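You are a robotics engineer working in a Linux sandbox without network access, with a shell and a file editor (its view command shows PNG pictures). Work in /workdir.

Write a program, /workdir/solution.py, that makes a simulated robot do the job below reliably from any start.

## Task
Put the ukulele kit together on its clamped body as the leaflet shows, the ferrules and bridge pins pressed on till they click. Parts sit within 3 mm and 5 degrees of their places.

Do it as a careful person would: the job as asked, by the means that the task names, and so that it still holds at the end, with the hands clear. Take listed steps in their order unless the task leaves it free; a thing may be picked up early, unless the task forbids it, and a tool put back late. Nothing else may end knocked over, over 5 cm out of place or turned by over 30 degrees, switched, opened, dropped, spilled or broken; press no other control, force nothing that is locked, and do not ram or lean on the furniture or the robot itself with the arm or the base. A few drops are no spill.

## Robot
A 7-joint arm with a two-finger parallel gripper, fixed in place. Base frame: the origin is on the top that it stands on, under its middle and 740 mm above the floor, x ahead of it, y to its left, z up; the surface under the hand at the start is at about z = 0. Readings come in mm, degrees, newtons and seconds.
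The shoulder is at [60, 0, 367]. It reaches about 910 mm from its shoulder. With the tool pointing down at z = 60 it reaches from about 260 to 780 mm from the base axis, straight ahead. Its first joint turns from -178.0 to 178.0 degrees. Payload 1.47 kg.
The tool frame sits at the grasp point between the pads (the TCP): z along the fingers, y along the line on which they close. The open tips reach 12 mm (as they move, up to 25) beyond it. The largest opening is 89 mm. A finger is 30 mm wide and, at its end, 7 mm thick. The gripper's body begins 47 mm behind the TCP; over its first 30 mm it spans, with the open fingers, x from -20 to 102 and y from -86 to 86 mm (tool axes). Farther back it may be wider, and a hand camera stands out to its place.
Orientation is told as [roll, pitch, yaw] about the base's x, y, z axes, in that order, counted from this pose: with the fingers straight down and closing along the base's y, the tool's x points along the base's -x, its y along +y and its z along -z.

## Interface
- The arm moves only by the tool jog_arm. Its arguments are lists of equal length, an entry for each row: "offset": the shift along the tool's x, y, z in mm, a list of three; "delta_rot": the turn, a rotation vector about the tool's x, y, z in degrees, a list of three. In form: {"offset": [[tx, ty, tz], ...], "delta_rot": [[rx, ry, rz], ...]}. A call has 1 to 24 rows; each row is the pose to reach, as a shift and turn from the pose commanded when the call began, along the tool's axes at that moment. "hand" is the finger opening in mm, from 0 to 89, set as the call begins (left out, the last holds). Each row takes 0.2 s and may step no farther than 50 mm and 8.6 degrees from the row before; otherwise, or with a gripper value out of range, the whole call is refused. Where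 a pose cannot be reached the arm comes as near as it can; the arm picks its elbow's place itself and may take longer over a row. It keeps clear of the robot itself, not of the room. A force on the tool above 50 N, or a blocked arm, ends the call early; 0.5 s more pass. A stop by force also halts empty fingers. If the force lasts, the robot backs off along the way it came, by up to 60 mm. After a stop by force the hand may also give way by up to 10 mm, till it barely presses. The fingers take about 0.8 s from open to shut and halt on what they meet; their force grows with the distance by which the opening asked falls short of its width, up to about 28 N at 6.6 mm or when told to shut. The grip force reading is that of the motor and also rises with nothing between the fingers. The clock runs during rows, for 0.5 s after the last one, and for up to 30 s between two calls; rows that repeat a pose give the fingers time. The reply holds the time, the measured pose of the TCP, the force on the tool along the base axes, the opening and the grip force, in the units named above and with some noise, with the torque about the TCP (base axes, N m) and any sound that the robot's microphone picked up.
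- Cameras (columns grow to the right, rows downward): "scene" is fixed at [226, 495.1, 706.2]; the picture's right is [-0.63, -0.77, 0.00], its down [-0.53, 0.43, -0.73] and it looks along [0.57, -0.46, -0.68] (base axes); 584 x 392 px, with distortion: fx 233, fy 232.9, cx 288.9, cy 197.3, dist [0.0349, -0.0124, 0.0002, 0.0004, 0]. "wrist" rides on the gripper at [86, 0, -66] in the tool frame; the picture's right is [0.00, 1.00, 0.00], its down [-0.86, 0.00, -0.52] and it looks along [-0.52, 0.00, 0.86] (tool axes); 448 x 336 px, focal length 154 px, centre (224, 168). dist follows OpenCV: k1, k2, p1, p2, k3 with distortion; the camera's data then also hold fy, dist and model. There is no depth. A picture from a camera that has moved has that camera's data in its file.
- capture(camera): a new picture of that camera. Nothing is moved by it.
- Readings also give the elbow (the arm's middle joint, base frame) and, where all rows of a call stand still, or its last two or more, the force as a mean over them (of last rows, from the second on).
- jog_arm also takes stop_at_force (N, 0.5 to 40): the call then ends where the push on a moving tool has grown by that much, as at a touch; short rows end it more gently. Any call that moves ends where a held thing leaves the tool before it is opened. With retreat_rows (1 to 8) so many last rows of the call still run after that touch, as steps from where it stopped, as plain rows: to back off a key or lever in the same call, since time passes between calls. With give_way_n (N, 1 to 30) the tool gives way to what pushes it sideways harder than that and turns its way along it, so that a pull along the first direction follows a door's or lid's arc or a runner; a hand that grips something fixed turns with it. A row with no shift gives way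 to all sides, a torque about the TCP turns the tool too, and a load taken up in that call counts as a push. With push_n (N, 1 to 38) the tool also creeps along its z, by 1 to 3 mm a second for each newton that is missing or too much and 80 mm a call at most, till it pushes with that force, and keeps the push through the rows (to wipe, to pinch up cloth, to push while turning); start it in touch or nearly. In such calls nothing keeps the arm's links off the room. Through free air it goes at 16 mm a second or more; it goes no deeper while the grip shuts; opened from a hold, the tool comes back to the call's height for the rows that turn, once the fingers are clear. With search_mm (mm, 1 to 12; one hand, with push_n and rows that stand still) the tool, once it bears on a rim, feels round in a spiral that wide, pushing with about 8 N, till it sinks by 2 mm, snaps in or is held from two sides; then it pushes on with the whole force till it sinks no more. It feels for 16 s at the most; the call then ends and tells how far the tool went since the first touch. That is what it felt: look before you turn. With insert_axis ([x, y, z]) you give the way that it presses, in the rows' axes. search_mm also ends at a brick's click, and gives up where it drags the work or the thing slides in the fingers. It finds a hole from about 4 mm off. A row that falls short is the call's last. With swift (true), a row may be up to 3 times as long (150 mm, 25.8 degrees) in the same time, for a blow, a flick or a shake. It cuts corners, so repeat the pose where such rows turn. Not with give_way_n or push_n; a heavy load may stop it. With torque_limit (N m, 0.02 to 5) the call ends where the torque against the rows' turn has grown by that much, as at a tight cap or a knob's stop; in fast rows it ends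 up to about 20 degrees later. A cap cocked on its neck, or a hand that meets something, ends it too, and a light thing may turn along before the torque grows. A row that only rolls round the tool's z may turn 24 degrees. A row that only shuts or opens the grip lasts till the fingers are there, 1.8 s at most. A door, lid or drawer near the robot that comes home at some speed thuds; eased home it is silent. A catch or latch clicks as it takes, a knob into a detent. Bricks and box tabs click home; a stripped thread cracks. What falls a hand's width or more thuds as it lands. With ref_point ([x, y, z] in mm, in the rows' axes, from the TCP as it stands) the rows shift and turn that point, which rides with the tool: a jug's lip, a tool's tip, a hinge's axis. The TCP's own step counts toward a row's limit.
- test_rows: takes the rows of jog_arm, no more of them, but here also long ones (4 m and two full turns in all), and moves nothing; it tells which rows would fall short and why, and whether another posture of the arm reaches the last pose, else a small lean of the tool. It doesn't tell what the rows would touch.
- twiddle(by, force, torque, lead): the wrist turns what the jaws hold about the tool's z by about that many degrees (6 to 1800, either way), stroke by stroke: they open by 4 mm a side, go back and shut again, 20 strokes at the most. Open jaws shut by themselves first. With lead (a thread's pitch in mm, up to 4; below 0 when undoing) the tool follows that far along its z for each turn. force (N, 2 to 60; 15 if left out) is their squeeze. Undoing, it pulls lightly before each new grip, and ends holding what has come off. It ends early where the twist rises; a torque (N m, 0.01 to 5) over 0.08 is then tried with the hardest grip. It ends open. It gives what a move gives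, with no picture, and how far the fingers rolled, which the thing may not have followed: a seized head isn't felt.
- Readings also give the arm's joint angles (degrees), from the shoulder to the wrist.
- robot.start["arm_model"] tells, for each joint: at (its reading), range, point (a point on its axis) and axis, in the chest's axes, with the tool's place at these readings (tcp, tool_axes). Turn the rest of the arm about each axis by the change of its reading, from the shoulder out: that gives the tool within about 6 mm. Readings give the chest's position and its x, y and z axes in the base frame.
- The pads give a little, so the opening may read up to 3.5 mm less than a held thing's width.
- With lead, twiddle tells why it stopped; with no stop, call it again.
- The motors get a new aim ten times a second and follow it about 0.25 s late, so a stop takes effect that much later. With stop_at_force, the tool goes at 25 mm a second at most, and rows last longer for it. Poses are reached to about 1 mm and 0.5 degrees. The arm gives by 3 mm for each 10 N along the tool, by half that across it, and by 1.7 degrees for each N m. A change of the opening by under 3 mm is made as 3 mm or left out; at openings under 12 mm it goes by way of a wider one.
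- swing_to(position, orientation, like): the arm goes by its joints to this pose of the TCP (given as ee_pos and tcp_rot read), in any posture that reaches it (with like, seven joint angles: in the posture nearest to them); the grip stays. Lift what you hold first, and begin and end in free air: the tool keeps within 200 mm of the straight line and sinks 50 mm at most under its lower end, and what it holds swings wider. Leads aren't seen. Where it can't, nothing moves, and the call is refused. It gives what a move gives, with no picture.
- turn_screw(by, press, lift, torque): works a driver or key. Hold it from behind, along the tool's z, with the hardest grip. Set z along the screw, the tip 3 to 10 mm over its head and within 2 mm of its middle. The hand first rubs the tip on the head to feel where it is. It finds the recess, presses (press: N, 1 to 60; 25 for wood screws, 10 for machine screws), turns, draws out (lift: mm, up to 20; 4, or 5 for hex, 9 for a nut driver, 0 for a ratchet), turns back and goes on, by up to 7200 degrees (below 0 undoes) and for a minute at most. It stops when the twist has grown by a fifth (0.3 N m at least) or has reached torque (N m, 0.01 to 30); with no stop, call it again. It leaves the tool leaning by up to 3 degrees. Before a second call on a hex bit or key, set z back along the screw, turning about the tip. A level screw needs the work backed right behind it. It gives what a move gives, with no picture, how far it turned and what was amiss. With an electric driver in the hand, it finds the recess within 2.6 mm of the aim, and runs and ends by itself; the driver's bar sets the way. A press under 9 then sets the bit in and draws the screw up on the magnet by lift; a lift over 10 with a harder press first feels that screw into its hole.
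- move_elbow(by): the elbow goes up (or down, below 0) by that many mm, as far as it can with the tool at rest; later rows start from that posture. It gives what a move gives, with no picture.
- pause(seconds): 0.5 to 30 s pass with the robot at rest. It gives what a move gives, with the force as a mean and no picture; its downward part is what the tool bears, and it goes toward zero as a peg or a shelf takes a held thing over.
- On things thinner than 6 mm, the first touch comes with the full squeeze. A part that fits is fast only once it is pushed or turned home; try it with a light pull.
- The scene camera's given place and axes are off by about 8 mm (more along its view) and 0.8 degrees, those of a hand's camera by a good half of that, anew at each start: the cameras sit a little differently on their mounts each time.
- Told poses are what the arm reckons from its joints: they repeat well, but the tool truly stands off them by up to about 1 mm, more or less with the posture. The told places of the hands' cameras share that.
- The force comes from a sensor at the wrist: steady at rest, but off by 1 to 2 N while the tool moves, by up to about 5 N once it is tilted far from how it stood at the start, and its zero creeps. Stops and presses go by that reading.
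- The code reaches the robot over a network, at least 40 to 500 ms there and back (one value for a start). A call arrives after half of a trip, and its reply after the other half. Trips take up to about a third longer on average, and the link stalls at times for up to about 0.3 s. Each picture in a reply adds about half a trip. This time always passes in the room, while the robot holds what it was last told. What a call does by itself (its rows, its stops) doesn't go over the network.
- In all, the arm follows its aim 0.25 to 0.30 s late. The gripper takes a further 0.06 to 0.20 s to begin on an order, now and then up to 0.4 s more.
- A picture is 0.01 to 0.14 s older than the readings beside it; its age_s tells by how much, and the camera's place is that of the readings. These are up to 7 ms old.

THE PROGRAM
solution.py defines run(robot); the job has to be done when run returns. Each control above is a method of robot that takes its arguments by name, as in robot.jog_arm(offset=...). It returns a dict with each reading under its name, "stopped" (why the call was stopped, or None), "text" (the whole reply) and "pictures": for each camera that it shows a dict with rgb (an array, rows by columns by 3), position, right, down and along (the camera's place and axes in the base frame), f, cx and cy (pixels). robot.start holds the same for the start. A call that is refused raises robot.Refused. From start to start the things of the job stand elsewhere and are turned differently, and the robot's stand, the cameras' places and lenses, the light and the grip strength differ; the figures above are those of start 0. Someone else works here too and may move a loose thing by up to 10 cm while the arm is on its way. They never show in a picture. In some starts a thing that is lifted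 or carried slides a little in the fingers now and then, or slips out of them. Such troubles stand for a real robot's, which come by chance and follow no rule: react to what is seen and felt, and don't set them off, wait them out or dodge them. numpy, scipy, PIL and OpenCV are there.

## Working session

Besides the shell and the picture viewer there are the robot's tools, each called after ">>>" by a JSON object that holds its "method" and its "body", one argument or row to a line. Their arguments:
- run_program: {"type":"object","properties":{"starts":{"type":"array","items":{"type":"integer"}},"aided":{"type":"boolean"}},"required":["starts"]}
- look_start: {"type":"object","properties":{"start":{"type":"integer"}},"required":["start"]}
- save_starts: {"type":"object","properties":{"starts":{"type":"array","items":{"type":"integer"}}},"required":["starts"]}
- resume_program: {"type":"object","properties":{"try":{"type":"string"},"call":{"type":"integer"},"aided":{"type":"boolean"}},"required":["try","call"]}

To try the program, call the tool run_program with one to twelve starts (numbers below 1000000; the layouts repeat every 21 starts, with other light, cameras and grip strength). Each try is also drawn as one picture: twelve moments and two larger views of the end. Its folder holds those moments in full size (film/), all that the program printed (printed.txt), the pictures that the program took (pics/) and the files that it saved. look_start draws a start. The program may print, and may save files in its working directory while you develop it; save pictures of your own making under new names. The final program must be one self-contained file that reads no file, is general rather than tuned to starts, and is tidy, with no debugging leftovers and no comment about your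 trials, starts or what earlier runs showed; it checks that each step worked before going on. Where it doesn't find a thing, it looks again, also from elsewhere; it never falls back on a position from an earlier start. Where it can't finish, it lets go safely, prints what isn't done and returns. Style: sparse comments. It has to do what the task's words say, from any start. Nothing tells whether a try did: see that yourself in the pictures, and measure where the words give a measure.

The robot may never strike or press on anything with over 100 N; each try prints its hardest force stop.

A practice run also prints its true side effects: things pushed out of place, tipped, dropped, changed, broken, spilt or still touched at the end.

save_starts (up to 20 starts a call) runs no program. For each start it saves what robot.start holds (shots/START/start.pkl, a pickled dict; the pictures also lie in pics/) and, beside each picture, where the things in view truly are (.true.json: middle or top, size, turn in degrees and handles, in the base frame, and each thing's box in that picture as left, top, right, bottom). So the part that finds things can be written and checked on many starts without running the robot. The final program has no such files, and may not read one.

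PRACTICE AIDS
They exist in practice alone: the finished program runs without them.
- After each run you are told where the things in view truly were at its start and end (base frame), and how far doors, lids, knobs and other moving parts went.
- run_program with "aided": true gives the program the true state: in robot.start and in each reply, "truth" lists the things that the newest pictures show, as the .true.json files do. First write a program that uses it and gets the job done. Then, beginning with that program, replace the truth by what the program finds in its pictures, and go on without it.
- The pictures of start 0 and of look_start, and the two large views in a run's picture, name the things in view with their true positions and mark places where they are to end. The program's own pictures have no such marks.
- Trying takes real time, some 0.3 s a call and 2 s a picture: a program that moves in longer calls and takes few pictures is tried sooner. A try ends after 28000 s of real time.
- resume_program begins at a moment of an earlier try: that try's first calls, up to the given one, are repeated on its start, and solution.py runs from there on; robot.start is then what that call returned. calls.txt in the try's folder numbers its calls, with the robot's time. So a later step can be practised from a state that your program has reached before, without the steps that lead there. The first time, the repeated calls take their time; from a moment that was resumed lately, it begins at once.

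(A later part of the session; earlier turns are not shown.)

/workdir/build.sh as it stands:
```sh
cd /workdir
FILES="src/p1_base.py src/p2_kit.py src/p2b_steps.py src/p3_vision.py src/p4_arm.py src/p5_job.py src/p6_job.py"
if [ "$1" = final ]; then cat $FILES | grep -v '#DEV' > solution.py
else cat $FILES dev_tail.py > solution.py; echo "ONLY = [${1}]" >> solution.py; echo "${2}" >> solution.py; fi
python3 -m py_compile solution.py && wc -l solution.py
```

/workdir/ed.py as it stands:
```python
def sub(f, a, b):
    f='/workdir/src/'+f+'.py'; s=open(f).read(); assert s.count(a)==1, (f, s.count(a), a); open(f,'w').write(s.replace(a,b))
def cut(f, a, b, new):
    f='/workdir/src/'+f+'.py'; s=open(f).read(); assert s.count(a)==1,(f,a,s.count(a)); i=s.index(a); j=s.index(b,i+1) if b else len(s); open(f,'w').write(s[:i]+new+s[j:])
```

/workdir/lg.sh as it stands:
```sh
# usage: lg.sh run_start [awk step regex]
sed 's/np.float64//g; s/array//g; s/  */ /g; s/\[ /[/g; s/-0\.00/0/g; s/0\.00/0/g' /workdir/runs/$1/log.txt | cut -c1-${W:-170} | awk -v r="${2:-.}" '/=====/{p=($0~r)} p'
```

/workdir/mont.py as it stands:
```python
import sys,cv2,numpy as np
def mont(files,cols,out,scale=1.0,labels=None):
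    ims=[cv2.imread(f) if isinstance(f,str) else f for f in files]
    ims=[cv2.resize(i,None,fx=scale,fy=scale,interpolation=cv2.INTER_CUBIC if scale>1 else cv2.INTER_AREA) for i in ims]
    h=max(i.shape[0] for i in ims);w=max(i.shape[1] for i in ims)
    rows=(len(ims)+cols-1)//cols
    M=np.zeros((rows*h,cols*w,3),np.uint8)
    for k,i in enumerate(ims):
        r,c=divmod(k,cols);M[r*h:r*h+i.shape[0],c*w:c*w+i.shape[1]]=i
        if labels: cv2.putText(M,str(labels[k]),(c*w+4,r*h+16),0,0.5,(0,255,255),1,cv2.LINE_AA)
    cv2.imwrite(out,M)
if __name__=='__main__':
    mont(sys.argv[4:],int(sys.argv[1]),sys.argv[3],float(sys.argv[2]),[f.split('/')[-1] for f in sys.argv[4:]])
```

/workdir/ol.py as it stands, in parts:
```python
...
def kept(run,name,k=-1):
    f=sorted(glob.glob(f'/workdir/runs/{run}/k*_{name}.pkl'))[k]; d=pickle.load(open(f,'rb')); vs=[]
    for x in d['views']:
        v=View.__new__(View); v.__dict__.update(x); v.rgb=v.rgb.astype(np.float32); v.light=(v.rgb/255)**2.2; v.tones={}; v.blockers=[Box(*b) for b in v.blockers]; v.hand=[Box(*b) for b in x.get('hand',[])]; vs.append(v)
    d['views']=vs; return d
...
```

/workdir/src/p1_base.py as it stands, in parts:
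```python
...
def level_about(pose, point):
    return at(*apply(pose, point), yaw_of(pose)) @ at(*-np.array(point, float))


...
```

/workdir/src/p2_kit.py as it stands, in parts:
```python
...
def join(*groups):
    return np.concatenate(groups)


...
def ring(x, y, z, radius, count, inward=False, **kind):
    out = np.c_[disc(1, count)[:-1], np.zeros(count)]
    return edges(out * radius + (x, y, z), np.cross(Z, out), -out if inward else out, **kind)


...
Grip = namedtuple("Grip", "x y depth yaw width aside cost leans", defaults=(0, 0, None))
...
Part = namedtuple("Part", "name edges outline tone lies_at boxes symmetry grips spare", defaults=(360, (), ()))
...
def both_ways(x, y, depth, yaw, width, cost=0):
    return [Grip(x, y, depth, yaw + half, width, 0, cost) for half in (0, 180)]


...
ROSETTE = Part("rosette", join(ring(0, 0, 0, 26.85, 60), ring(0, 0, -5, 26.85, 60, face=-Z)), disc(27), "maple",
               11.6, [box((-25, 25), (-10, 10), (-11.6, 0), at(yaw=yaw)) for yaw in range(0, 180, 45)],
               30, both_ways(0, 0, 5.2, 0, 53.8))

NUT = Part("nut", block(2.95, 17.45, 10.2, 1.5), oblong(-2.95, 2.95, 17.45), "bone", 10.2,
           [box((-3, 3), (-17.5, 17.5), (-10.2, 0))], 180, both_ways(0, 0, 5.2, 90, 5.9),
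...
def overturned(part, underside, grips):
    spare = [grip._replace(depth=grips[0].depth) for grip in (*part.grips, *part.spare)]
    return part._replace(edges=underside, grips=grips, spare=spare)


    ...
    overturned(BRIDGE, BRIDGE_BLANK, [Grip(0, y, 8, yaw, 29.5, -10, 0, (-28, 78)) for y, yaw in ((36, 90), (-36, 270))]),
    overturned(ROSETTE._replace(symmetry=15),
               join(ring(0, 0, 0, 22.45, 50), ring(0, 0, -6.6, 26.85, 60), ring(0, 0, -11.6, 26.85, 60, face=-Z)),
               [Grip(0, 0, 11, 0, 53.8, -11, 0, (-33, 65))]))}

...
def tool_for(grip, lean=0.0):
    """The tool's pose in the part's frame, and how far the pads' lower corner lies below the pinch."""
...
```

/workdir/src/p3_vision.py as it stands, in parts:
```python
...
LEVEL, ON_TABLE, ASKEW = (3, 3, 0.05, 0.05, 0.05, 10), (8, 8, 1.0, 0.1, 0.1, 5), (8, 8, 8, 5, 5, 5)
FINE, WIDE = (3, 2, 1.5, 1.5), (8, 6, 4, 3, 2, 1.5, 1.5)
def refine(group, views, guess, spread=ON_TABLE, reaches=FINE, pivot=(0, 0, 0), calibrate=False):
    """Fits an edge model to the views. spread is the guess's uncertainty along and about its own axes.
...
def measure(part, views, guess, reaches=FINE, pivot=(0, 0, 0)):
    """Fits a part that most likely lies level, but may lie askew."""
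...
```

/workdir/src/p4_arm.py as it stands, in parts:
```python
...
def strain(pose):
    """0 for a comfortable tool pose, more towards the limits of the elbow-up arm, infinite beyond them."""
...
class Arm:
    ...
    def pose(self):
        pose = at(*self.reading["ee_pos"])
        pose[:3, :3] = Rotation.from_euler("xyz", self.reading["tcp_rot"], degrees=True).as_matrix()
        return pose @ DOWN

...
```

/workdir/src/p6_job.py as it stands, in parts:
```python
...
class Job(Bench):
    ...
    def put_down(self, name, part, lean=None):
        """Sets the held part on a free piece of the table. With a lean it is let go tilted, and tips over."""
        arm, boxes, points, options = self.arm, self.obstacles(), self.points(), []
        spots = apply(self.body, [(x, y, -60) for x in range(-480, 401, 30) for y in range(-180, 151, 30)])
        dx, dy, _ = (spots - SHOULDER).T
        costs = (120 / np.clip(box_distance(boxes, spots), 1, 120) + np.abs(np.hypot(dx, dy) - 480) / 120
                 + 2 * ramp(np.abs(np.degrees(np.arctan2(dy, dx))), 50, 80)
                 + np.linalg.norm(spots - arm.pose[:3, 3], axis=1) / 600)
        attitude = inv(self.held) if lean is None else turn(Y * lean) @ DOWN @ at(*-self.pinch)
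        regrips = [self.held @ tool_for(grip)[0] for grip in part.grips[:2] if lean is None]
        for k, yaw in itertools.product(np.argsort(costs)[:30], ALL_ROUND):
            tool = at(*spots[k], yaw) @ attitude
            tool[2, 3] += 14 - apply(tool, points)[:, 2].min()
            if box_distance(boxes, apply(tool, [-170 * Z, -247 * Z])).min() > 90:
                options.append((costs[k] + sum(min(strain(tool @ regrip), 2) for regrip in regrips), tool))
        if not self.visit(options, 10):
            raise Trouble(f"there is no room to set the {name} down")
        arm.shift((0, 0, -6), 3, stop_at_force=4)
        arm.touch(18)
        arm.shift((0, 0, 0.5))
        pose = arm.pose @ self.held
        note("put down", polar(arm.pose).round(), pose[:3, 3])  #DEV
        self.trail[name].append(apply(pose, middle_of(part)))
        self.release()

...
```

View /workdir/v/a.png

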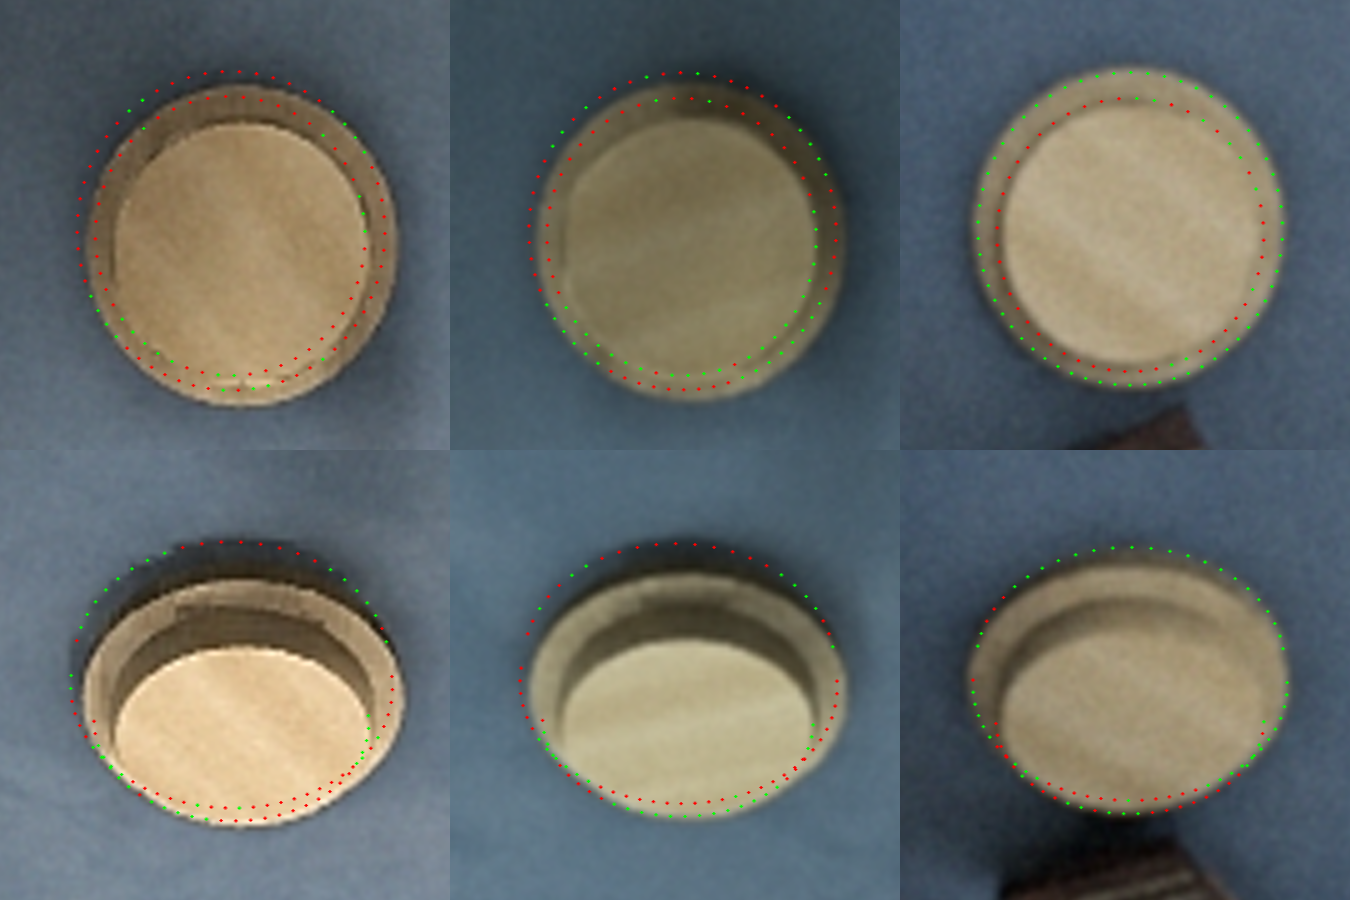

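```bash
cd /workdir; cat > t2.py <<'E'
from ol import *
D=[]
for s in (0,2,3,16,11,13):
    d=kept(f'030_start{s}','facerosette',0); p=level_about(d['pose'],(0,0,0)); p[2,3]=11.6 if s!=13 else 20.5; D.append((d['views'],p))
for r in (21.2,21.6,22.0):
  for rim in (0,1,2):
    g=join(ring(0, 0, 0, r, 50,rim=rim>0), ring(0, 0, -6.6, 26.85, 60,rim=rim>1), ring(0, 0, -11.6, 26.85, 60, face=-Z))
    out=[]
    for vs,p in D:
        f=refine(g,vs,p,ON_TABLE,WIDE); out.append((f.share,f.close,f.count,f.pose[2,3]))
    print(r,rim,np.array(out).T.round(2).tolist())
out=[]
for vs,p in D:
    f=measure(ROSETTE,vs,p,(4,)+FINE); out.append((f.share,f.close,f.count,f.pose[2,3]))
print(np.array(out).T.round(2).tolist())
E
python3 t2.py
```

```text
21.2 0 [[0.75, 0.75, 0.77, 0.71, 0.86, 0.88], [0.57, 0.53, 0.48, 0.46, 0.71, 0.67], [199.0, 198.0, 199.0, 198.0, 198.0, 198.0], [12.96, 12.67, 12.43, 12.5, 11.83, 21.11]]
21.2 1 [[0.85, 0.85, 0.9, 0.85, 0.85, 0.88], [0.71, 0.68, 0.75, 0.67, 0.7, 0.75], [220.0, 220.0, 220.0, 220.0, 220.0, 220.0], [12.53, 11.95, 11.84, 11.91, 11.66, 21.14]]
21.2 2 [[0.86, 0.87, 0.9, 0.85, 0.86, 0.89], [0.74, 0.71, 0.79, 0.71, 0.71, 0.77], [244.0, 245.0, 244.0, 245.0, 245.0, 245.0], [12.67, 12.08, 11.84, 12.06, 11.8, 21.27]]
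21.6 0 [[0.7, 0.72, 0.68, 0.69, 0.79, 0.76], [0.45, 0.42, 0.44, 0.4, 0.55, 0.47], [199.0, 198.0, 199.0, 198.0, 198.0, 198.0], [12.65, 12.52, 12.17, 12.53, 11.57, 21.31]]
21.6 1 [[0.75, 0.79, 0.75, 0.74, 0.78, 0.85], [0.45, 0.49, 0.56, 0.52, 0.56, 0.59], [220.0, 220.0, 220.0, 220.0, 220.0, 220.0], [11.93, 11.89, 12.03, 12.21, 11.62, 21.38]]
21.6 2 [[0.78, 0.82, 0.8, 0.81, 0.8, 0.87], [0.49, 0.52, 0.59, 0.55, 0.53, 0.59], [244.0, 245.0, 244.0, 245.0, 245.0, 245.0], [12.73, 12.28, 12.0, 12.3, 11.71, 21.47]]
22.0 0 [[0.57, 0.61, 0.61, 0.62, 0.67, 0.56], [0.44, 0.48, 0.49, 0.48, 0.49, 0.45], [199.0, 198.0, 199.0, 198.0, 198.0, 198.0], [12.42, 12.63, 12.04, 12.54, 11.83, 22.21]]
22.0 1 [[0.6, 0.61, 0.62, 0.63, 0.67, 0.65], [0.43, 0.51, 0.49, 0.51, 0.41, 0.54], [220.0, 220.0, 220.0, 220.0, 220.0, 220.0], [11.93, 12.02, 12.28, 12.35, 11.92, 21.55]]
22.0 2 [[0.56, 0.61, 0.62, 0.62, 0.68, 0.66], [0.41, 0.55, 0.58, 0.53, 0.44, 0.58], [244.0, 245.0, 244.0, 245.0, 245.0, 245.0], [12.74, 12.4, 12.28, 12.5, 11.95, 21.47]]
[[0.72, 0.68, 0.68, 0.7, 0.66, 0.66], [0.36, 0.2, 0.22, 0.13, 0.26, 0.09], [120.0, 120.0, 120.0, 120.0, 120.0, 120.0], [7.96, 7.72, 7.46, 7.56, 7.97, 17.21]]
```

```bash
cd /workdir; cat > e1.py <<'E'
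from ed import *
sub('p2_kit','''    overturned(ROSETTE._replace(symmetry=15),
               join(ring(0, 0, 0, 22.45, 50), ring(0, 0, -6.6, 26.85, 60), ring(0, 0, -11.6, 26.85, 60, face=-Z)),
               [Grip(0, 0, 11, 0, 53.8, -11, 0, (-33, 65))]))}''','''    overturned(ROSETTE._replace(symmetry=15), ROSETTE_BACK, [Grip(0, 0, 11, 0, 53.8, -11, 0, (-33, 65))]))}''')
sub('p2_kit','''NUT = Part("nut",''','''ROSETTE_BACK = join(ring(0, 0, 0, 21.1, 50, rim=True), ring(0, 0, -6.6, 26.85, 60, rim=True),
                    ring(0, 0, -11.6, 26.85, 60, face=-Z))

NUT = Part("nut",''')
sub('p2_kit','''both_ways(0, 0, 5.2, 0, 53.8))

ROSETTE_BACK''','''both_ways(0, 0, 5.2, 0, 53.8))
ROSETTE_BACK''')
sub('p6_job','''tool_for(grip)[0] for grip in part.grips[:2] if lean is None]''','''tool_for(grip, *(grip.leans or [0])[:1])[0] for grip in part.grips[:2] if lean is None]''')
sub('p6_job','''sum(min(strain(tool @ regrip), 2) for regrip in regrips)''','''sum(min(strain(tool @ regrip), 3) for regrip in regrips)''')
E
python3 e1.py; W=135 sh lg.sh 030_start3 '= fretboard' | sed -n 20,40p; sh build.sh '"neck","fretboard","rosette","bridge"' 'DROPS.update({"neck":"carry","fretboard":"carry","rosette":"carry","bridge":"carry"}); ATTEMPTS=5'
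```

```text
spot fretboard ((1.38), ([419.90, -365.61, 16.76]), 17, 0)
 straighten 0 [-103.00 35.00 48.00 128.00 12.00 22.00 86.00] [-87.00 28.00 33.00 127.00 34.00 26.00 71.00]
face False 0.85 375 [425.44 -366.17 8.17] 0.0
choose 0.16 (-8.6, 0, 4.6, 0, 40, 0, 0.0, None) 0 [-46.00 513.00 28.00 243.00 0 0] True 
source 0.98 0.94 355 [2.88 0.27 -3.29 0 0 -0.13] [428.12 -365.06 4.88]
source 0.98 0.94 550 [-0.16 0.09 -0.07 0 0 -0.02] [427.94 -365.02 4.81]
at [0.22 -0.05 -0.19 -0.20 0.10 -0.15] [0 -0.10 0.70]
closed 40.2 27.3 [0.10 -0.10 0.80]
put down [-55.00 419.00 26.00 235.00 0 0] [310.84 -341.28 5.62]
 straighten 0 [-113.00 -5.00 50 146.00 27.00 34.00 -84.00] [-49.00 -4.00 -14.00 147.00 19.00 32.00 -78.00]
spot fretboard ((1.65), ([310.80, -341.45, 9.87]), 0, 0)
face False 0.98 307 [311.24 -341.08 4.95] 0.0
choose 0.12 (55, 0, 4.6, 0, 42.5, 0, 0.0, None) 0 [-48.00 458.00 24.00 228.00 0 0] True 
source 0.97 0.69 362 [-0.21 -0.14 -0.23 0 0 0] [311.03 -341.22 4.72]
at [0.67 -0.53 1.00 0 0 -0.30] [0.10 0 0.80]
closed 43.3 28.0 [1.60 -0.20 3.50]
put down [-48.00 459.00 24.00 229.00 0 0] [310.33 -342.33 4.72]
spot fretboard ((1.66), ([309.18, -342.57, 9.36]), 0, 0)
face False 0.99 307 [309.51 -342.24 5.19] 0.0
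choose 0.12 (55, 0, 4.6, 0, 42.5, 0, 0.0, None) 0 [-48.00 458.00 24.00 229.00 0 0] True 
source 0.99 0.68 362 [0.03 -0.12 -0.33 0 0 -0.04] [309.55 -342.36 4.86]
2153 solution.py
```

```bash
cd /workdir; cat > e1.py <<'E'
from ed import *
sub('p6_job','''                 + np.linalg.norm(spots - arm.pose[:3, 3], axis=1) / 600)''','''                 + np.linalg.norm(spots - arm.pose[:3, 3], axis=1) / 600
                 + sum(np.linalg.norm(spots - before, axis=1) < 70 for before in self.trail[name]) / 2)''')
E
python3 e1.py; sh build.sh '"neck","fretboard","rosette","bridge"' 'DROPS.update({"neck":"carry","fretboard":"carry","rosette":"carry","bridge":"carry"}); ATTEMPTS=5'
```

```text
2154 solution.py
```

>>> {"method": "run_program", "body": {
  "starts": [21,22,23,24,25,26,27,32,34,35,37,38]
}}

```text
start 21: the program ran to its end; ended at 1402 s after 592 calls; force stops 0; side effects: none; picture: runs/031_start21/film.png
truly, at the start (base frame, mm): ukulele neck middle [593.0, 31.0, 31.0], turned -135.0 degrees; fretboard middle [272.0, 150.0, 15.0], turned -111.0 degrees; bridge middle [432.0, 358.0, 5.0], turned -69.0 degrees; carved rosette middle [611.0, 213.0, 6.0], turned -114.0 degrees; bone nut middle [224.0, -408.0, 18.0], turned -59.0 degrees; bone saddle middle [244.0, -441.0, 19.0], turned -59.0 degrees; brass ferrule middle [201.0, -333.0, 18.0], turned -149.0 degrees; brass ferrule middle [167.0, -354.0, 18.0], turned -149.0 degrees; bridge pin middle [181.0, -299.0, 14.0], turned -149.0 degrees; brass ferrule middle [220.0, -364.0, 18.0], turned -149.0 degrees; brass ferrule middle [186.0, -385.0, 18.0], turned -149.0 degrees; neck rest middle [591.0, 29.0, 14.0], turned -135.0 degrees
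truly, at the end (base frame, mm): ukulele neck middle [452.0, 57.0, 51.0], turned -135.0 degrees; fretboard middle [401.0, 6.0, 69.0], turned -135.0 degrees; bridge middle [432.0, 358.0, 5.0], turned -69.0 degrees; carved rosette middle [591.0, 164.0, 27.0], turned -4.0 degrees; bone nut middle [224.0, -408.0, 18.0], turned -59.0 degrees; bone saddle middle [244.0, -441.0, 19.0], turned -59.0 degrees; brass ferrule middle [201.0, -333.0, 18.0], turned -149.0 degrees; brass ferrule middle [167.0, -354.0, 18.0], turned -149.0 degrees; brass ferrule middle [220.0, -364.0, 18.0], turned -149.0 degrees; brass ferrule middle [186.0, -385.0, 18.0], turned -149.0 degrees; leaflet middle [582.0, -236.0, 133.0], turned -130.0 degrees; parts holder middle [194.0, -359.0, 8.0], turned -149.0 degrees; neck rest middle [591.0, 29.0, 14.0], turned -135.0 degrees; fretboard rest middle [272.0, 151.0, 6.0], turned -111.0 degrees
neck - it slipped out of the fingers
fretboard - the fretboard was not found
fretboard - it slipped out of the fingers
fretboard - the fretboard is not where it was
fretboard - the fingers could not get down to the fretboard
rosette - it slipped out of the fingers
rosette - the rosette is not where it was
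rosette - the rosette is not where it was
rosette - the rosette is not where it was
rosette - the rosette was not found
Stopped: the rosette was not found.
Not done: ferrule 1, ferrule 2, ferrule 3, ferrule 4, nut, rosette, bridge, bridge pin 1, bridge pin 2, bridge pin 3, bridge pin 4, saddle.

start 22: the program ran to its end; ended at 772 s after 511 calls; force stops 0; side effects: none; picture: runs/031_start22/film.png
truly, at the start (base frame, mm): ukulele neck middle [661.0, 104.0, 31.0], turned -141.0 degrees; fretboard middle [244.0, 131.0, 15.0], turned -124.0 degrees; bridge middle [429.0, 299.0, 5.0], turned -47.0 degrees; carved rosette middle [578.0, 287.0, 6.0], turned -171.0 degrees; bone nut middle [171.0, -396.0, 18.0], turned -58.0 degrees; bone saddle middle [191.0, -428.0, 19.0], turned -58.0 degrees; brass ferrule middle [147.0, -321.0, 18.0], turned -148.0 degrees; brass ferrule middle [113.0, -342.0, 18.0], turned -148.0 degrees; brass ferrule middle [166.0, -351.0, 18.0], turned -148.0 degrees; brass ferrule middle [132.0, -373.0, 18.0], turned -148.0 degrees; leaflet middle [681.0, -168.0, 133.0], turned -133.0 degrees; fretboard rest middle [245.0, 133.0, 6.0], turned -124.0 degrees; neck rest middle [658.0, 102.0, 14.0], turned -141.0 degrees
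truly, at the end (base frame, mm): ukulele neck middle [453.0, 57.0, 51.0], turned -135.0 degrees; fretboard middle [402.0, 5.0, 69.0], turned -135.0 degrees; bridge middle [227.0, -169.0, 71.0], turned -135.0 degrees; carved rosette middle [303.0, -93.0, 65.0], turned -74.0 degrees; bone nut middle [171.0, -396.0, 18.0], turned -58.0 degrees; bone saddle middle [191.0, -428.0, 19.0], turned -58.0 degrees; brass ferrule middle [147.0, -321.0, 18.0], turned -148.0 degrees; brass ferrule middle [113.0, -342.0, 18.0], turned -148.0 degrees; brass ferrule middle [166.0, -351.0, 18.0], turned -148.0 degrees; brass ferrule middle [132.0, -373.0, 18.0], turned -148.0 degrees; parts holder middle [140.0, -347.0, 8.0], turned -148.0 degrees; fretboard rest middle [240.0, 134.0, 6.0], turned -120.0 degrees
neck - it slipped out of the fingers
fretboard - it slipped out of the fingers
rosette - it slipped out of the fingers
bridge - it slipped out of the fingers
Not done: ferrule 1, ferrule 2, ferrule 3, ferrule 4, nut, bridge pin 1, bridge pin 2, bridge pin 3, bridge pin 4, saddle.

start 23: the program ran to its end; ended at 791 s after 431 calls; force stops 0; side effects: none; picture: runs/031_start23/film.png
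truly, at the start (base frame, mm): ukulele neck middle [398.0, 499.0, 31.0], turned -89.0 degrees; fretboard middle [105.0, 344.0, 15.0], turned -72.0 degrees; bridge middle [112.0, 544.0, 5.0], turned 1.0 degrees; carved rosette middle [184.0, 528.0, 6.0], turned -69.0 degrees; bone nut middle [421.0, -79.0, 18.0], turned 14.0 degrees; bone saddle middle [458.0, -70.0, 19.0], turned 14.0 degrees; brass ferrule middle [342.0, -78.0, 18.0], turned -76.0 degrees; brass ferrule middle [352.0, -116.0, 18.0], turned -76.0 degrees; brass ferrule middle [377.0, -69.0, 18.0], turned -76.0 degrees; brass ferrule middle [387.0, -108.0, 18.0], turned -76.0 degrees; leaflet middle [585.0, 309.0, 133.0], turned -94.0 degrees
truly, at the end (base frame, mm): ukulele neck middle [281.0, 360.0, 51.0], turned -90.0 degrees; fretboard middle [281.0, 288.0, 69.0], turned -90.0 degrees; bridge middle [112.0, 544.0, 5.0], turned 1.0 degrees; carved rosette middle [294.0, 205.0, 77.0], turned -111.0 degrees; bone saddle middle [458.0, -70.0, 19.0], turned 14.0 degrees; parts holder middle [364.0, -93.0, 8.0], turned -76.0 degrees; fretboard rest middle [104.0, 346.0, 6.0], turned -72.0 degrees; leaflet middle [585.0, 309.0, 133.0], turned -94.0 degrees
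neck - it slipped out of the fingers
fretboard - it slipped out of the fingers
rosette - it slipped out of the fingers
rosette - the rosette is not where it was
rosette - the rosette is not where it was
rosette - the rosette is not where it was
rosette - the rosette is not where it was
Stopped: the rosette is not where it was.
Not done: ferrule 1, ferrule 2, ferrule 3, ferrule 4, nut, rosette, bridge, bridge pin 1, bridge pin 2, bridge pin 3, bridge pin 4, saddle.

start 24: the program ran to its end; ended at 663 s after 260 calls; force stops 0; side effects: none; picture: runs/031_start24/film.png
truly, at the start (base frame, mm): ukulele neck middle [365.0, 373.0, 31.0], turned -89.0 degrees; fretboard middle [189.0, 250.0, 15.0], turned -94.0 degrees; bridge middle [51.0, 444.0, 5.0], turned -18.0 degrees; carved rosette middle [143.0, 438.0, 6.0], turned -57.0 degrees; bone nut middle [425.0, -268.0, 18.0], turned -25.0 degrees; bone saddle middle [459.0, -284.0, 19.0], turned -25.0 degrees; brass ferrule middle [364.0, -218.0, 18.0], turned -115.0 degrees; brass ferrule middle [347.0, -254.0, 18.0], turned -115.0 degrees; brass ferrule middle [397.0, -233.0, 18.0], turned -115.0 degrees; brass ferrule middle [380.0, -269.0, 18.0], turned -115.0 degrees; leaflet middle [585.0, 216.0, 133.0], turned -85.0 degrees; parts holder middle [372.0, -244.0, 8.0], turned -115.0 degrees
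truly, at the end (base frame, mm): ukulele neck middle [414.0, 282.0, 23.0], turned -100.0 degrees; fretboard middle [189.0, 250.0, 15.0], turned -94.0 degrees; bridge middle [51.0, 444.0, 5.0], turned -18.0 degrees; carved rosette middle [143.0, 438.0, 6.0], turned -57.0 degrees; bone nut middle [425.0, -268.0, 18.0], turned -25.0 degrees; bone saddle middle [459.0, -284.0, 19.0], turned -25.0 degrees; brass ferrule middle [364.0, -218.0, 18.0], turned -115.0 degrees; brass ferrule middle [347.0, -254.0, 18.0], turned -115.0 degrees; brass ferrule middle [397.0, -233.0, 18.0], turned -115.0 degrees; brass ferrule middle [380.0, -269.0, 18.0], turned -115.0 degrees; leaflet middle [585.0, 216.0, 133.0], turned -85.0 degrees; fretboard rest middle [189.0, 252.0, 6.0], turned -94.0 degrees; parts holder middle [372.0, -244.0, 8.0], turned -115.0 degrees; neck rest middle [365.0, 370.0, 14.0], turned -89.0 degrees
neck - it slipped out of the fingers
neck - the neck is not where it was
neck - the neck was not found
neck - the neck was not found
Stopped: the neck was not found.
Not done: neck, ferrule 1, ferrule 2, ferrule 3, ferrule 4, fretboard, nut, rosette, bridge, bridge pin 1, bridge pin 2, bridge pin 3, bridge pin 4, saddle.

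start 25: the program ran to its end; ended at 557 s after 205 calls; force stops 0; side effects: none; picture: runs/031_start25/film.png
truly, at the start (base frame, mm): ukulele neck middle [383.0, 503.0, 31.0], turned -84.0 degrees; fretboard middle [143.0, 348.0, 15.0], turned -82.0 degrees; bridge middle [97.0, 521.0, 5.0], turned 7.0 degrees; carved rosette middle [247.0, 640.0, 6.0], turned -76.0 degrees; bone nut middle [382.0, -131.0, 18.0], turned 18.0 degrees; bone saddle middle [419.0, -119.0, 19.0], turned 18.0 degrees; brass ferrule middle [304.0, -135.0, 18.0], turned -72.0 degrees; brass ferrule middle [316.0, -173.0, 18.0], turned -72.0 degrees; brass ferrule middle [338.0, -124.0, 18.0], turned -72.0 degrees; brass ferrule middle [350.0, -162.0, 18.0], turned -72.0 degrees; neck rest middle [383.0, 501.0, 14.0], turned -84.0 degrees
truly, at the end (base frame, mm): ukulele neck middle [434.0, 391.0, 23.0], turned -110.0 degrees; fretboard middle [143.0, 348.0, 15.0], turned -82.0 degrees; bridge middle [97.0, 521.0, 5.0], turned 7.0 degrees; carved rosette middle [247.0, 640.0, 6.0], turned -76.0 degrees; bone nut middle [382.0, -131.0, 18.0], turned 18.0 degrees; bone saddle middle [419.0, -119.0, 19.0], turned 18.0 degrees; brass ferrule middle [304.0, -135.0, 18.0], turned -72.0 degrees; brass ferrule middle [316.0, -173.0, 18.0], turned -72.0 degrees; brass ferrule middle [338.0, -124.0, 18.0], turned -72.0 degrees; brass ferrule middle [350.0, -162.0, 18.0], turned -72.0 degrees; leaflet middle [587.0, 186.0, 133.0], turned -98.0 degrees; parts holder middle [327.0, -149.0, 8.0], turned -72.0 degrees
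neck - it slipped out of the fingers
neck - the neck was not found
neck - the neck was not found
Stopped: the neck was not found.
Not done: neck, ferrule 1, ferrule 2, ferrule 3, ferrule 4, fretboard, nut, rosette, bridge, bridge pin 1, bridge pin 2, bridge pin 3, bridge pin 4, saddle.

start 26: the program ran to its end; ended at 1373 s after 553 calls; force stops 0; side effects: none; picture: runs/031_start26/film.png
truly, at the start (base frame, mm): ukulele neck middle [646.0, -381.0, 31.0], turned 178.0 degrees; fretboard middle [472.0, -101.0, 15.0], turned 172.0 degrees; bridge middle [718.0, -85.0, 5.0], turned -53.0 degrees; carved rosette middle [670.0, -182.0, 6.0], turned -151.0 degrees; bone nut middle [69.0, -389.0, 18.0], turned -89.0 degrees; bone saddle middle [70.0, -427.0, 19.0], turned -89.0 degrees; brass ferrule middle [89.0, -313.0, 18.0], turned -179.0 degrees; brass ferrule middle [49.0, -313.0, 18.0], turned -179.0 degrees; brass ferrule middle [89.0, -349.0, 18.0], turned -179.0 degrees; brass ferrule middle [49.0, -349.0, 18.0], turned -179.0 degrees; fretboard rest middle [473.0, -101.0, 6.0], turned 172.0 degrees; leaflet middle [490.0, -561.0, 133.0], turned 178.0 degrees; neck rest middle [644.0, -381.0, 14.0], turned 178.0 degrees
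truly, at the end (base frame, mm): ukulele neck middle [561.0, -280.0, 51.0], turned 180.0 degrees; fretboard middle [489.0, -280.0, 69.0], turned -180.0 degrees; bridge middle [718.0, -85.0, 5.0], turned -53.0 degrees; carved rosette middle [508.0, -262.0, 77.0], turned 180.0 degrees; bone nut middle [69.0, -389.0, 18.0], turned -89.0 degrees; bone saddle middle [70.0, -427.0, 19.0], turned -89.0 degrees; brass ferrule middle [89.0, -313.0, 18.0], turned -179.0 degrees; brass ferrule middle [49.0, -313.0, 18.0], turned -179.0 degrees; brass ferrule middle [89.0, -349.0, 18.0], turned -179.0 degrees; brass ferrule middle [49.0, -349.0, 18.0], turned -179.0 degrees; fretboard rest middle [473.0, -101.0, 6.0], turned 172.0 degrees; leaflet middle [490.0, -561.0, 133.0], turned 178.0 degrees; parts holder middle [69.0, -331.0, 8.0], turned -179.0 degrees; neck rest middle [644.0, -381.0, 14.0], turned 178.0 degrees
neck - it slipped out of the fingers
fretboard - it slipped out of the fingers
fretboard - the fretboard is not where it was
fretboard - the fretboard is not where it was
fretboard - the fretboard is not where it was
rosette - it slipped out of the fingers
rosette - the rosette cannot be reached
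rosette - the rosette is not where it was
rosette - the rosette is not where it was
rosette - the rosette is not where it was
Stopped: the rosette is not where it was.
Not done: ferrule 1, ferrule 2, ferrule 3, ferrule 4, nut, rosette, bridge, bridge pin 1, bridge pin 2, bridge pin 3, bridge pin 4, saddle.

start 27: the program ran to its end; ended at 748 s after 482 calls; force stops 0; side effects: none; picture: runs/031_start27/film.png
truly, at the start (base frame, mm): ukulele neck middle [371.0, 512.0, 31.0], turned -88.0 degrees; fretboard middle [183.0, 358.0, 15.0], turned -86.0 degrees; bridge middle [96.0, 535.0, 5.0], turned 16.0 degrees; carved rosette middle [196.0, 582.0, 6.0], turned -104.0 degrees; bone nut middle [450.0, -109.0, 18.0], turned 3.0 degrees; bone saddle middle [488.0, -108.0, 19.0], turned 3.0 degrees; neck rest middle [371.0, 510.0, 14.0], turned -88.0 degrees
truly, at the end (base frame, mm): ukulele neck middle [279.0, 361.0, 51.0], turned -90.0 degrees; fretboard middle [279.0, 289.0, 69.0], turned -90.0 degrees; bridge middle [279.0, 41.0, 71.0], turned -90.0 degrees; carved rosette middle [280.0, 148.0, 65.0], turned -150.0 degrees; bone nut middle [450.0, -109.0, 18.0], turned 3.0 degrees; bone saddle middle [488.0, -108.0, 19.0], turned 3.0 degrees; brass ferrule middle [373.0, -93.0, 18.0], turned -87.0 degrees; brass ferrule middle [375.0, -133.0, 18.0], turned -87.0 degrees; brass ferrule middle [409.0, -91.0, 18.0], turned -87.0 degrees; bridge pin middle [335.0, -134.0, 14.0], turned -87.0 degrees; brass ferrule middle [411.0, -131.0, 18.0], turned -87.0 degrees; parts holder middle [392.0, -112.0, 8.0], turned -87.0 degrees; fretboard rest middle [182.0, 359.0, 6.0], turned -85.0 degrees; leaflet middle [571.0, 322.0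, 133.0], turned -92.0 degrees
neck - it slipped out of the fingers
fretboard - it slipped out of the fingers
rosette - it slipped out of the fingers
bridge - it slipped out of the fingers
bridge - the bridge is not where it was
Not done: ferrule 1, ferrule 2, ferrule 3, ferrule 4, nut, bridge pin 1, bridge pin 2, bridge pin 3, bridge pin 4, saddle.

start 32: the program ran to its end; ended at 899 s after 521 calls; force stops 0; side effects: none; picture: runs/031_start32/film.png
truly, at the start (base frame, mm): ukulele neck middle [465.0, -474.0, 31.0], turned 133.0 degrees; fretboard middle [531.0, -153.0, 15.0], turned 128.0 degrees; bridge middle [688.0, -286.0, 5.0], turned -99.0 degrees; carved rosette middle [727.0, -451.0, 6.0], turned 117.0 degrees; bone nut middle [180.0, 68.0, 18.0], turned -137.0 degrees; bone saddle middle [152.0, 42.0, 19.0], turned -137.0 degrees; brass ferrule middle [249.0, 105.0, 18.0], turned 133.0 degrees; bridge pin middle [277.0, 186.0, 14.0], turned 133.0 degrees; bridge pin middle [251.0, 161.0, 14.0], turned 133.0 degrees; fretboard rest middle [532.0, -154.0, 6.0], turned 128.0 degrees; parts holder middle [222.0, 107.0, 8.0], turned 133.0 degrees
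truly, at the end (base frame, mm): ukulele neck middle [482.0, -312.0, 51.0], turned 135.0 degrees; fretboard middle [431.0, -261.0, 69.0], turned 135.0 degrees; bridge middle [256.0, -85.0, 71.0], turned 135.0 degrees; carved rosette middle [331.0, -161.0, 65.0], turned -15.0 degrees; bone nut middle [180.0, 68.0, 18.0], turned -137.0 degrees; bone saddle middle [152.0, 42.0, 19.0], turned -137.0 degrees; brass ferrule middle [249.0, 105.0, 18.0], turned 133.0 degrees; brass ferrule middle [223.0, 80.0, 18.0], turned 133.0 degrees; brass ferrule middle [195.0, 109.0, 18.0], turned 133.0 degrees; parts holder middle [222.0, 107.0, 8.0], turned 133.0 degrees; fretboard rest middle [531.0, -155.0, 6.0], turned 129.0 degrees; leaflet middle [200.0, -485.0, 133.0], turned 138.0 degrees
neck - it slipped out of the fingers
fretboard - it slipped out of the fingers
rosette - it slipped out of the fingers
rosette - the fingers did not get hold of the rosette
bridge - it slipped out of the fingers
Not done: ferrule 1, ferrule 2, ferrule 3, ferrule 4, nut, bridge pin 1, bridge pin 2, bridge pin 3, bridge pin 4, saddle.

start 34: the program ran to its end; ended at 1155 s after 665 calls; force stops 0; side effects: none; picture: runs/031_start34/film.png
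truly, at the start (base frame, mm): ukulele neck middle [383.0, -38.0, 31.0], turned -94.0 degrees; fretboard middle [97.0, -241.0, 15.0], turned -88.0 degrees; bridge middle [172.0, -10.0, 5.0], turned -21.0 degrees; carved rosette middle [248.0, 72.0, 6.0], turned -95.0 degrees; bone nut middle [294.0, -665.0, 18.0], turned 9.0 degrees; bone saddle middle [332.0, -659.0, 19.0], turned 9.0 degrees; brass ferrule middle [216.0, -658.0, 18.0], turned -81.0 degrees; bridge pin middle [147.0, -709.0, 14.0], turned -81.0 degrees; brass ferrule middle [222.0, -697.0, 18.0], turned -81.0 degrees; brass ferrule middle [251.0, -652.0, 18.0], turned -81.0 degrees; bridge pin middle [183.0, -703.0, 14.0], turned -81.0 degrees; brass ferrule middle [258.0, -691.0, 18.0], turned -81.0 degrees; leaflet middle [572.0, -270.0, 133.0], turned -94.0 degrees; neck rest middle [383.0, -40.0, 14.0], turned -94.0 degrees
truly, at the end (base frame, mm): ukulele neck middle [280.0, -190.0, 51.0], turned -90.0 degrees; fretboard middle [280.0, -262.0, 69.0], turned -90.0 degrees; bridge middle [280.0, -509.0, 71.0], turned -90.0 degrees; carved rosette middle [280.0, -402.0, 65.0], turned 120.0 degrees; bone nut middle [294.0, -665.0, 18.0], turned 9.0 degrees; bone saddle middle [332.0, -659.0, 19.0], turned 9.0 degrees; brass ferrule middle [216.0, -658.0, 18.0], turned -81.0 degrees; bridge pin middle [147.0, -709.0, 14.0], turned -81.0 degrees; brass ferrule middle [222.0, -697.0, 18.0], turned -81.0 degrees; brass ferrule middle [251.0, -652.0, 18.0], turned -81.0 degrees; bridge pin middle [183.0, -703.0, 14.0], turned -81.0 degrees; brass ferrule middle [258.0, -691.0, 18.0], turned -81.0 degrees; parts holder middle [237.0, -674.0, 8.0], turned -81.0 degrees; leaflet middle [572.0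, -270.0, 133.0], turned -94.0 degrees; fretboard rest middle [97.0, -240.0, 6.0], turned -88.0 degrees
neck - it slipped out of the fingers
fretboard - it slipped out of the fingers
rosette - it slipped out of the fingers
rosette - the rosette is not in its place
bridge - it slipped out of the fingers
Not done: ferrule 1, ferrule 2, ferrule 3, ferrule 4, nut, bridge pin 1, bridge pin 2, bridge pin 3, bridge pin 4, saddle.

start 35: the program ran to its end; ended at 898 s after 615 calls; force stops 0; side effects: none; picture: runs/031_start35/film.png
truly, at the start (base frame, mm): ukulele neck middle [376.0, 31.0, 31.0], turned -91.0 degrees; fretboard middle [140.0, -222.0, 15.0], turned -92.0 degrees; bridge middle [201.0, 14.0, 5.0], turned 1.0 degrees; carved rosette middle [217.0, 125.0, 6.0], turned -117.0 degrees; bone nut middle [282.0, -621.0, 18.0], turned 38.0 degrees; bone saddle middle [312.0, -598.0, 19.0], turned 38.0 degrees; brass ferrule middle [210.0, -651.0, 18.0], turned -52.0 degrees; bridge pin middle [174.0, -730.0, 14.0], turned -52.0 degrees; brass ferrule middle [234.0, -683.0, 18.0], turned -52.0 degrees; bridge pin middle [178.0, -676.0, 14.0], turned -52.0 degrees; brass ferrule middle [238.0, -629.0, 18.0], turned -52.0 degrees; bridge pin middle [202.0, -708.0, 14.0], turned -52.0 degrees; brass ferrule middle [263.0, -661.0, 18.0], turned -52.0 degrees; leaflet middle [580.0, -194.0, 133.0], turned -95.0 degrees
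truly, at the end (base frame, mm): ukulele neck middle [279.0, -139.0, 51.0], turned -90.0 degrees; fretboard middle [279.0, -211.0, 69.0], turned -90.0 degrees; bridge middle [280.0, -459.0, 71.0], turned -90.0 degrees; carved rosette middle [280.0, -352.0, 65.0], turned 150.0 degrees; bone nut middle [282.0, -621.0, 18.0], turned 38.0 degrees; bone saddle middle [312.0, -598.0, 19.0], turned 38.0 degrees; brass ferrule middle [210.0, -651.0, 18.0], turned -52.0 degrees; brass ferrule middle [234.0, -683.0, 18.0], turned -52.0 degrees; brass ferrule middle [238.0, -629.0, 18.0], turned -52.0 degrees; brass ferrule middle [263.0, -661.0, 18.0], turned -52.0 degrees; parts holder middle [236.0, -656.0, 8.0], turned -52.0 degrees; fretboard rest middle [140.0, -220.0, 6.0], turned -92.0 degrees; leaflet middle [580.0, -194.0, 133.0], turned -95.0 degrees
neck - it slipped out of the fingers
fretboard - it slipped out of the fingers
rosette - it slipped out of the fingers
Not done: ferrule 1, ferrule 2, ferrule 3, ferrule 4, nut, bridge pin 1, bridge pin 2, bridge pin 3, bridge pin 4, saddle.

start 37: the program ran to its end; ended at 696 s after 362 calls; force stops 0; side effects: none; picture: runs/031_start37/film.png
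truly, at the start (base frame, mm): ukulele neck middle [647.0, -385.0, 31.0], turned -176.0 degrees; fretboard middle [495.0, -94.0, 15.0], turned -177.0 degrees; bridge middle [733.0, -53.0, 5.0], turned -57.0 degrees; carved rosette middle [682.0, -167.0, 6.0], turned 174.0 degrees; bone nut middle [91.0, -433.0, 18.0], turned -66.0 degrees; bone saddle middle [106.0, -468.0, 19.0], turned -66.0 degrees; parts holder middle [67.0, -380.0, 8.0], turned -156.0 degrees; leaflet middle [515.0, -576.0, 133.0], turned -179.0 degrees; fretboard rest middle [497.0, -94.0, 6.0], turned -177.0 degrees
truly, at the end (base frame, mm): ukulele neck middle [562.0, -280.0, 51.0], turned 180.0 degrees; fretboard middle [490.0, -282.0, 72.0], turned -178.0 degrees; bridge middle [733.0, -53.0, 5.0], turned -57.0 degrees; carved rosette middle [414.0, -280.0, 83.0], turned 131.0 degrees; fretboard rest middle [497.0, -94.0, 6.0], turned -177.0 degrees; leaflet middle [515.0, -576.0, 133.0], turned -179.0 degrees; parts holder middle [67.0, -380.0, 8.0], turned -156.0 degrees; neck rest middle [644.0, -385.0, 14.0], turned -176.0 degrees
neck - it slipped out of the fingers
fretboard - it slipped out of the fingers
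rosette - it slipped out of the fingers
rosette - the rosette is not where it was
rosette - the rosette is not where it was
rosette - the rosette is not where it was
rosette - the rosette is not where it was
Stopped: the rosette is not where it was.
Not done: ferrule 1, ferrule 2, ferrule 3, ferrule 4, nut, rosette, bridge, bridge pin 1, bridge pin 2, bridge pin 3, bridge pin 4, saddle.

start 38: the program ran to its end; ended at 537 s after 217 calls; force stops 0; side effects: none; picture: runs/031_start38/film.png
truly, at the start (base frame, mm): ukulele neck middle [561.0, 24.0, 31.0], turned -128.0 degrees; fretboard middle [333.0, 76.0, 15.0], turned -137.0 degrees; bridge middle [318.0, 214.0, 5.0], turned -40.0 degrees; carved rosette middle [440.0, 200.0, 6.0], turned -157.0 degrees; bone nut middle [105.0, -429.0, 18.0], turned -53.0 degrees; bone saddle middle [128.0, -459.0, 19.0], turned -53.0 degrees; bridge pin middle [30.0, -295.0, 14.0], turned -143.0 degrees; brass ferrule middle [75.0, -356.0, 18.0], turned -143.0 degrees; brass ferrule middle [43.0, -380.0, 18.0], turned -143.0 degrees; brass ferrule middle [97.0, -385.0, 18.0], turned -143.0 degrees; brass ferrule middle [65.0, -409.0, 18.0], turned -143.0 degrees; parts holder middle [70.0, -383.0, 8.0], turned -143.0 degrees; leaflet middle [497.0, -335.0, 133.0], turned -130.0 degrees; mug middle [163.0, -714.0, 48.0], turned -45.0 degrees
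truly, at the end (base frame, mm): ukulele neck middle [491.0, -106.0, 26.0], turned -155.0 degrees; fretboard middle [333.0, 76.0, 15.0], turned -137.0 degrees; bridge middle [318.0, 214.0, 5.0], turned -40.0 degrees; carved rosette middle [440.0, 200.0, 6.0], turned -157.0 degrees; bone nut middle [105.0, -429.0, 18.0], turned -53.0 degrees; bone saddle middle [128.0, -459.0, 19.0], turned -53.0 degrees; brass ferrule middle [75.0, -356.0, 18.0], turned -143.0 degrees; brass ferrule middle [43.0, -380.0, 18.0], turned -143.0 degrees; brass ferrule middle [97.0, -385.0, 18.0], turned -143.0 degrees; brass ferrule middle [65.0, -409.0, 18.0], turned -143.0 degrees; leaflet middle [497.0, -335.0, 133.0], turned -130.0 degrees; parts holder middle [70.0, -383.0, 8.0], turned -143.0 degrees; fretboard rest middle [334.0, 77.0, 6.0], turned -137.0 degrees
neck - it slipped out of the fingers
neck - the neck was not found
neck - the neck was not found
Stopped: the neck was not found.
Not done: neck, ferrule 1, ferrule 2, ferrule 3, ferrule 4, fretboard, nut, rosette, bridge, bridge pin 1, bridge pin 2, bridge pin 3, bridge pin 4, saddle.
```

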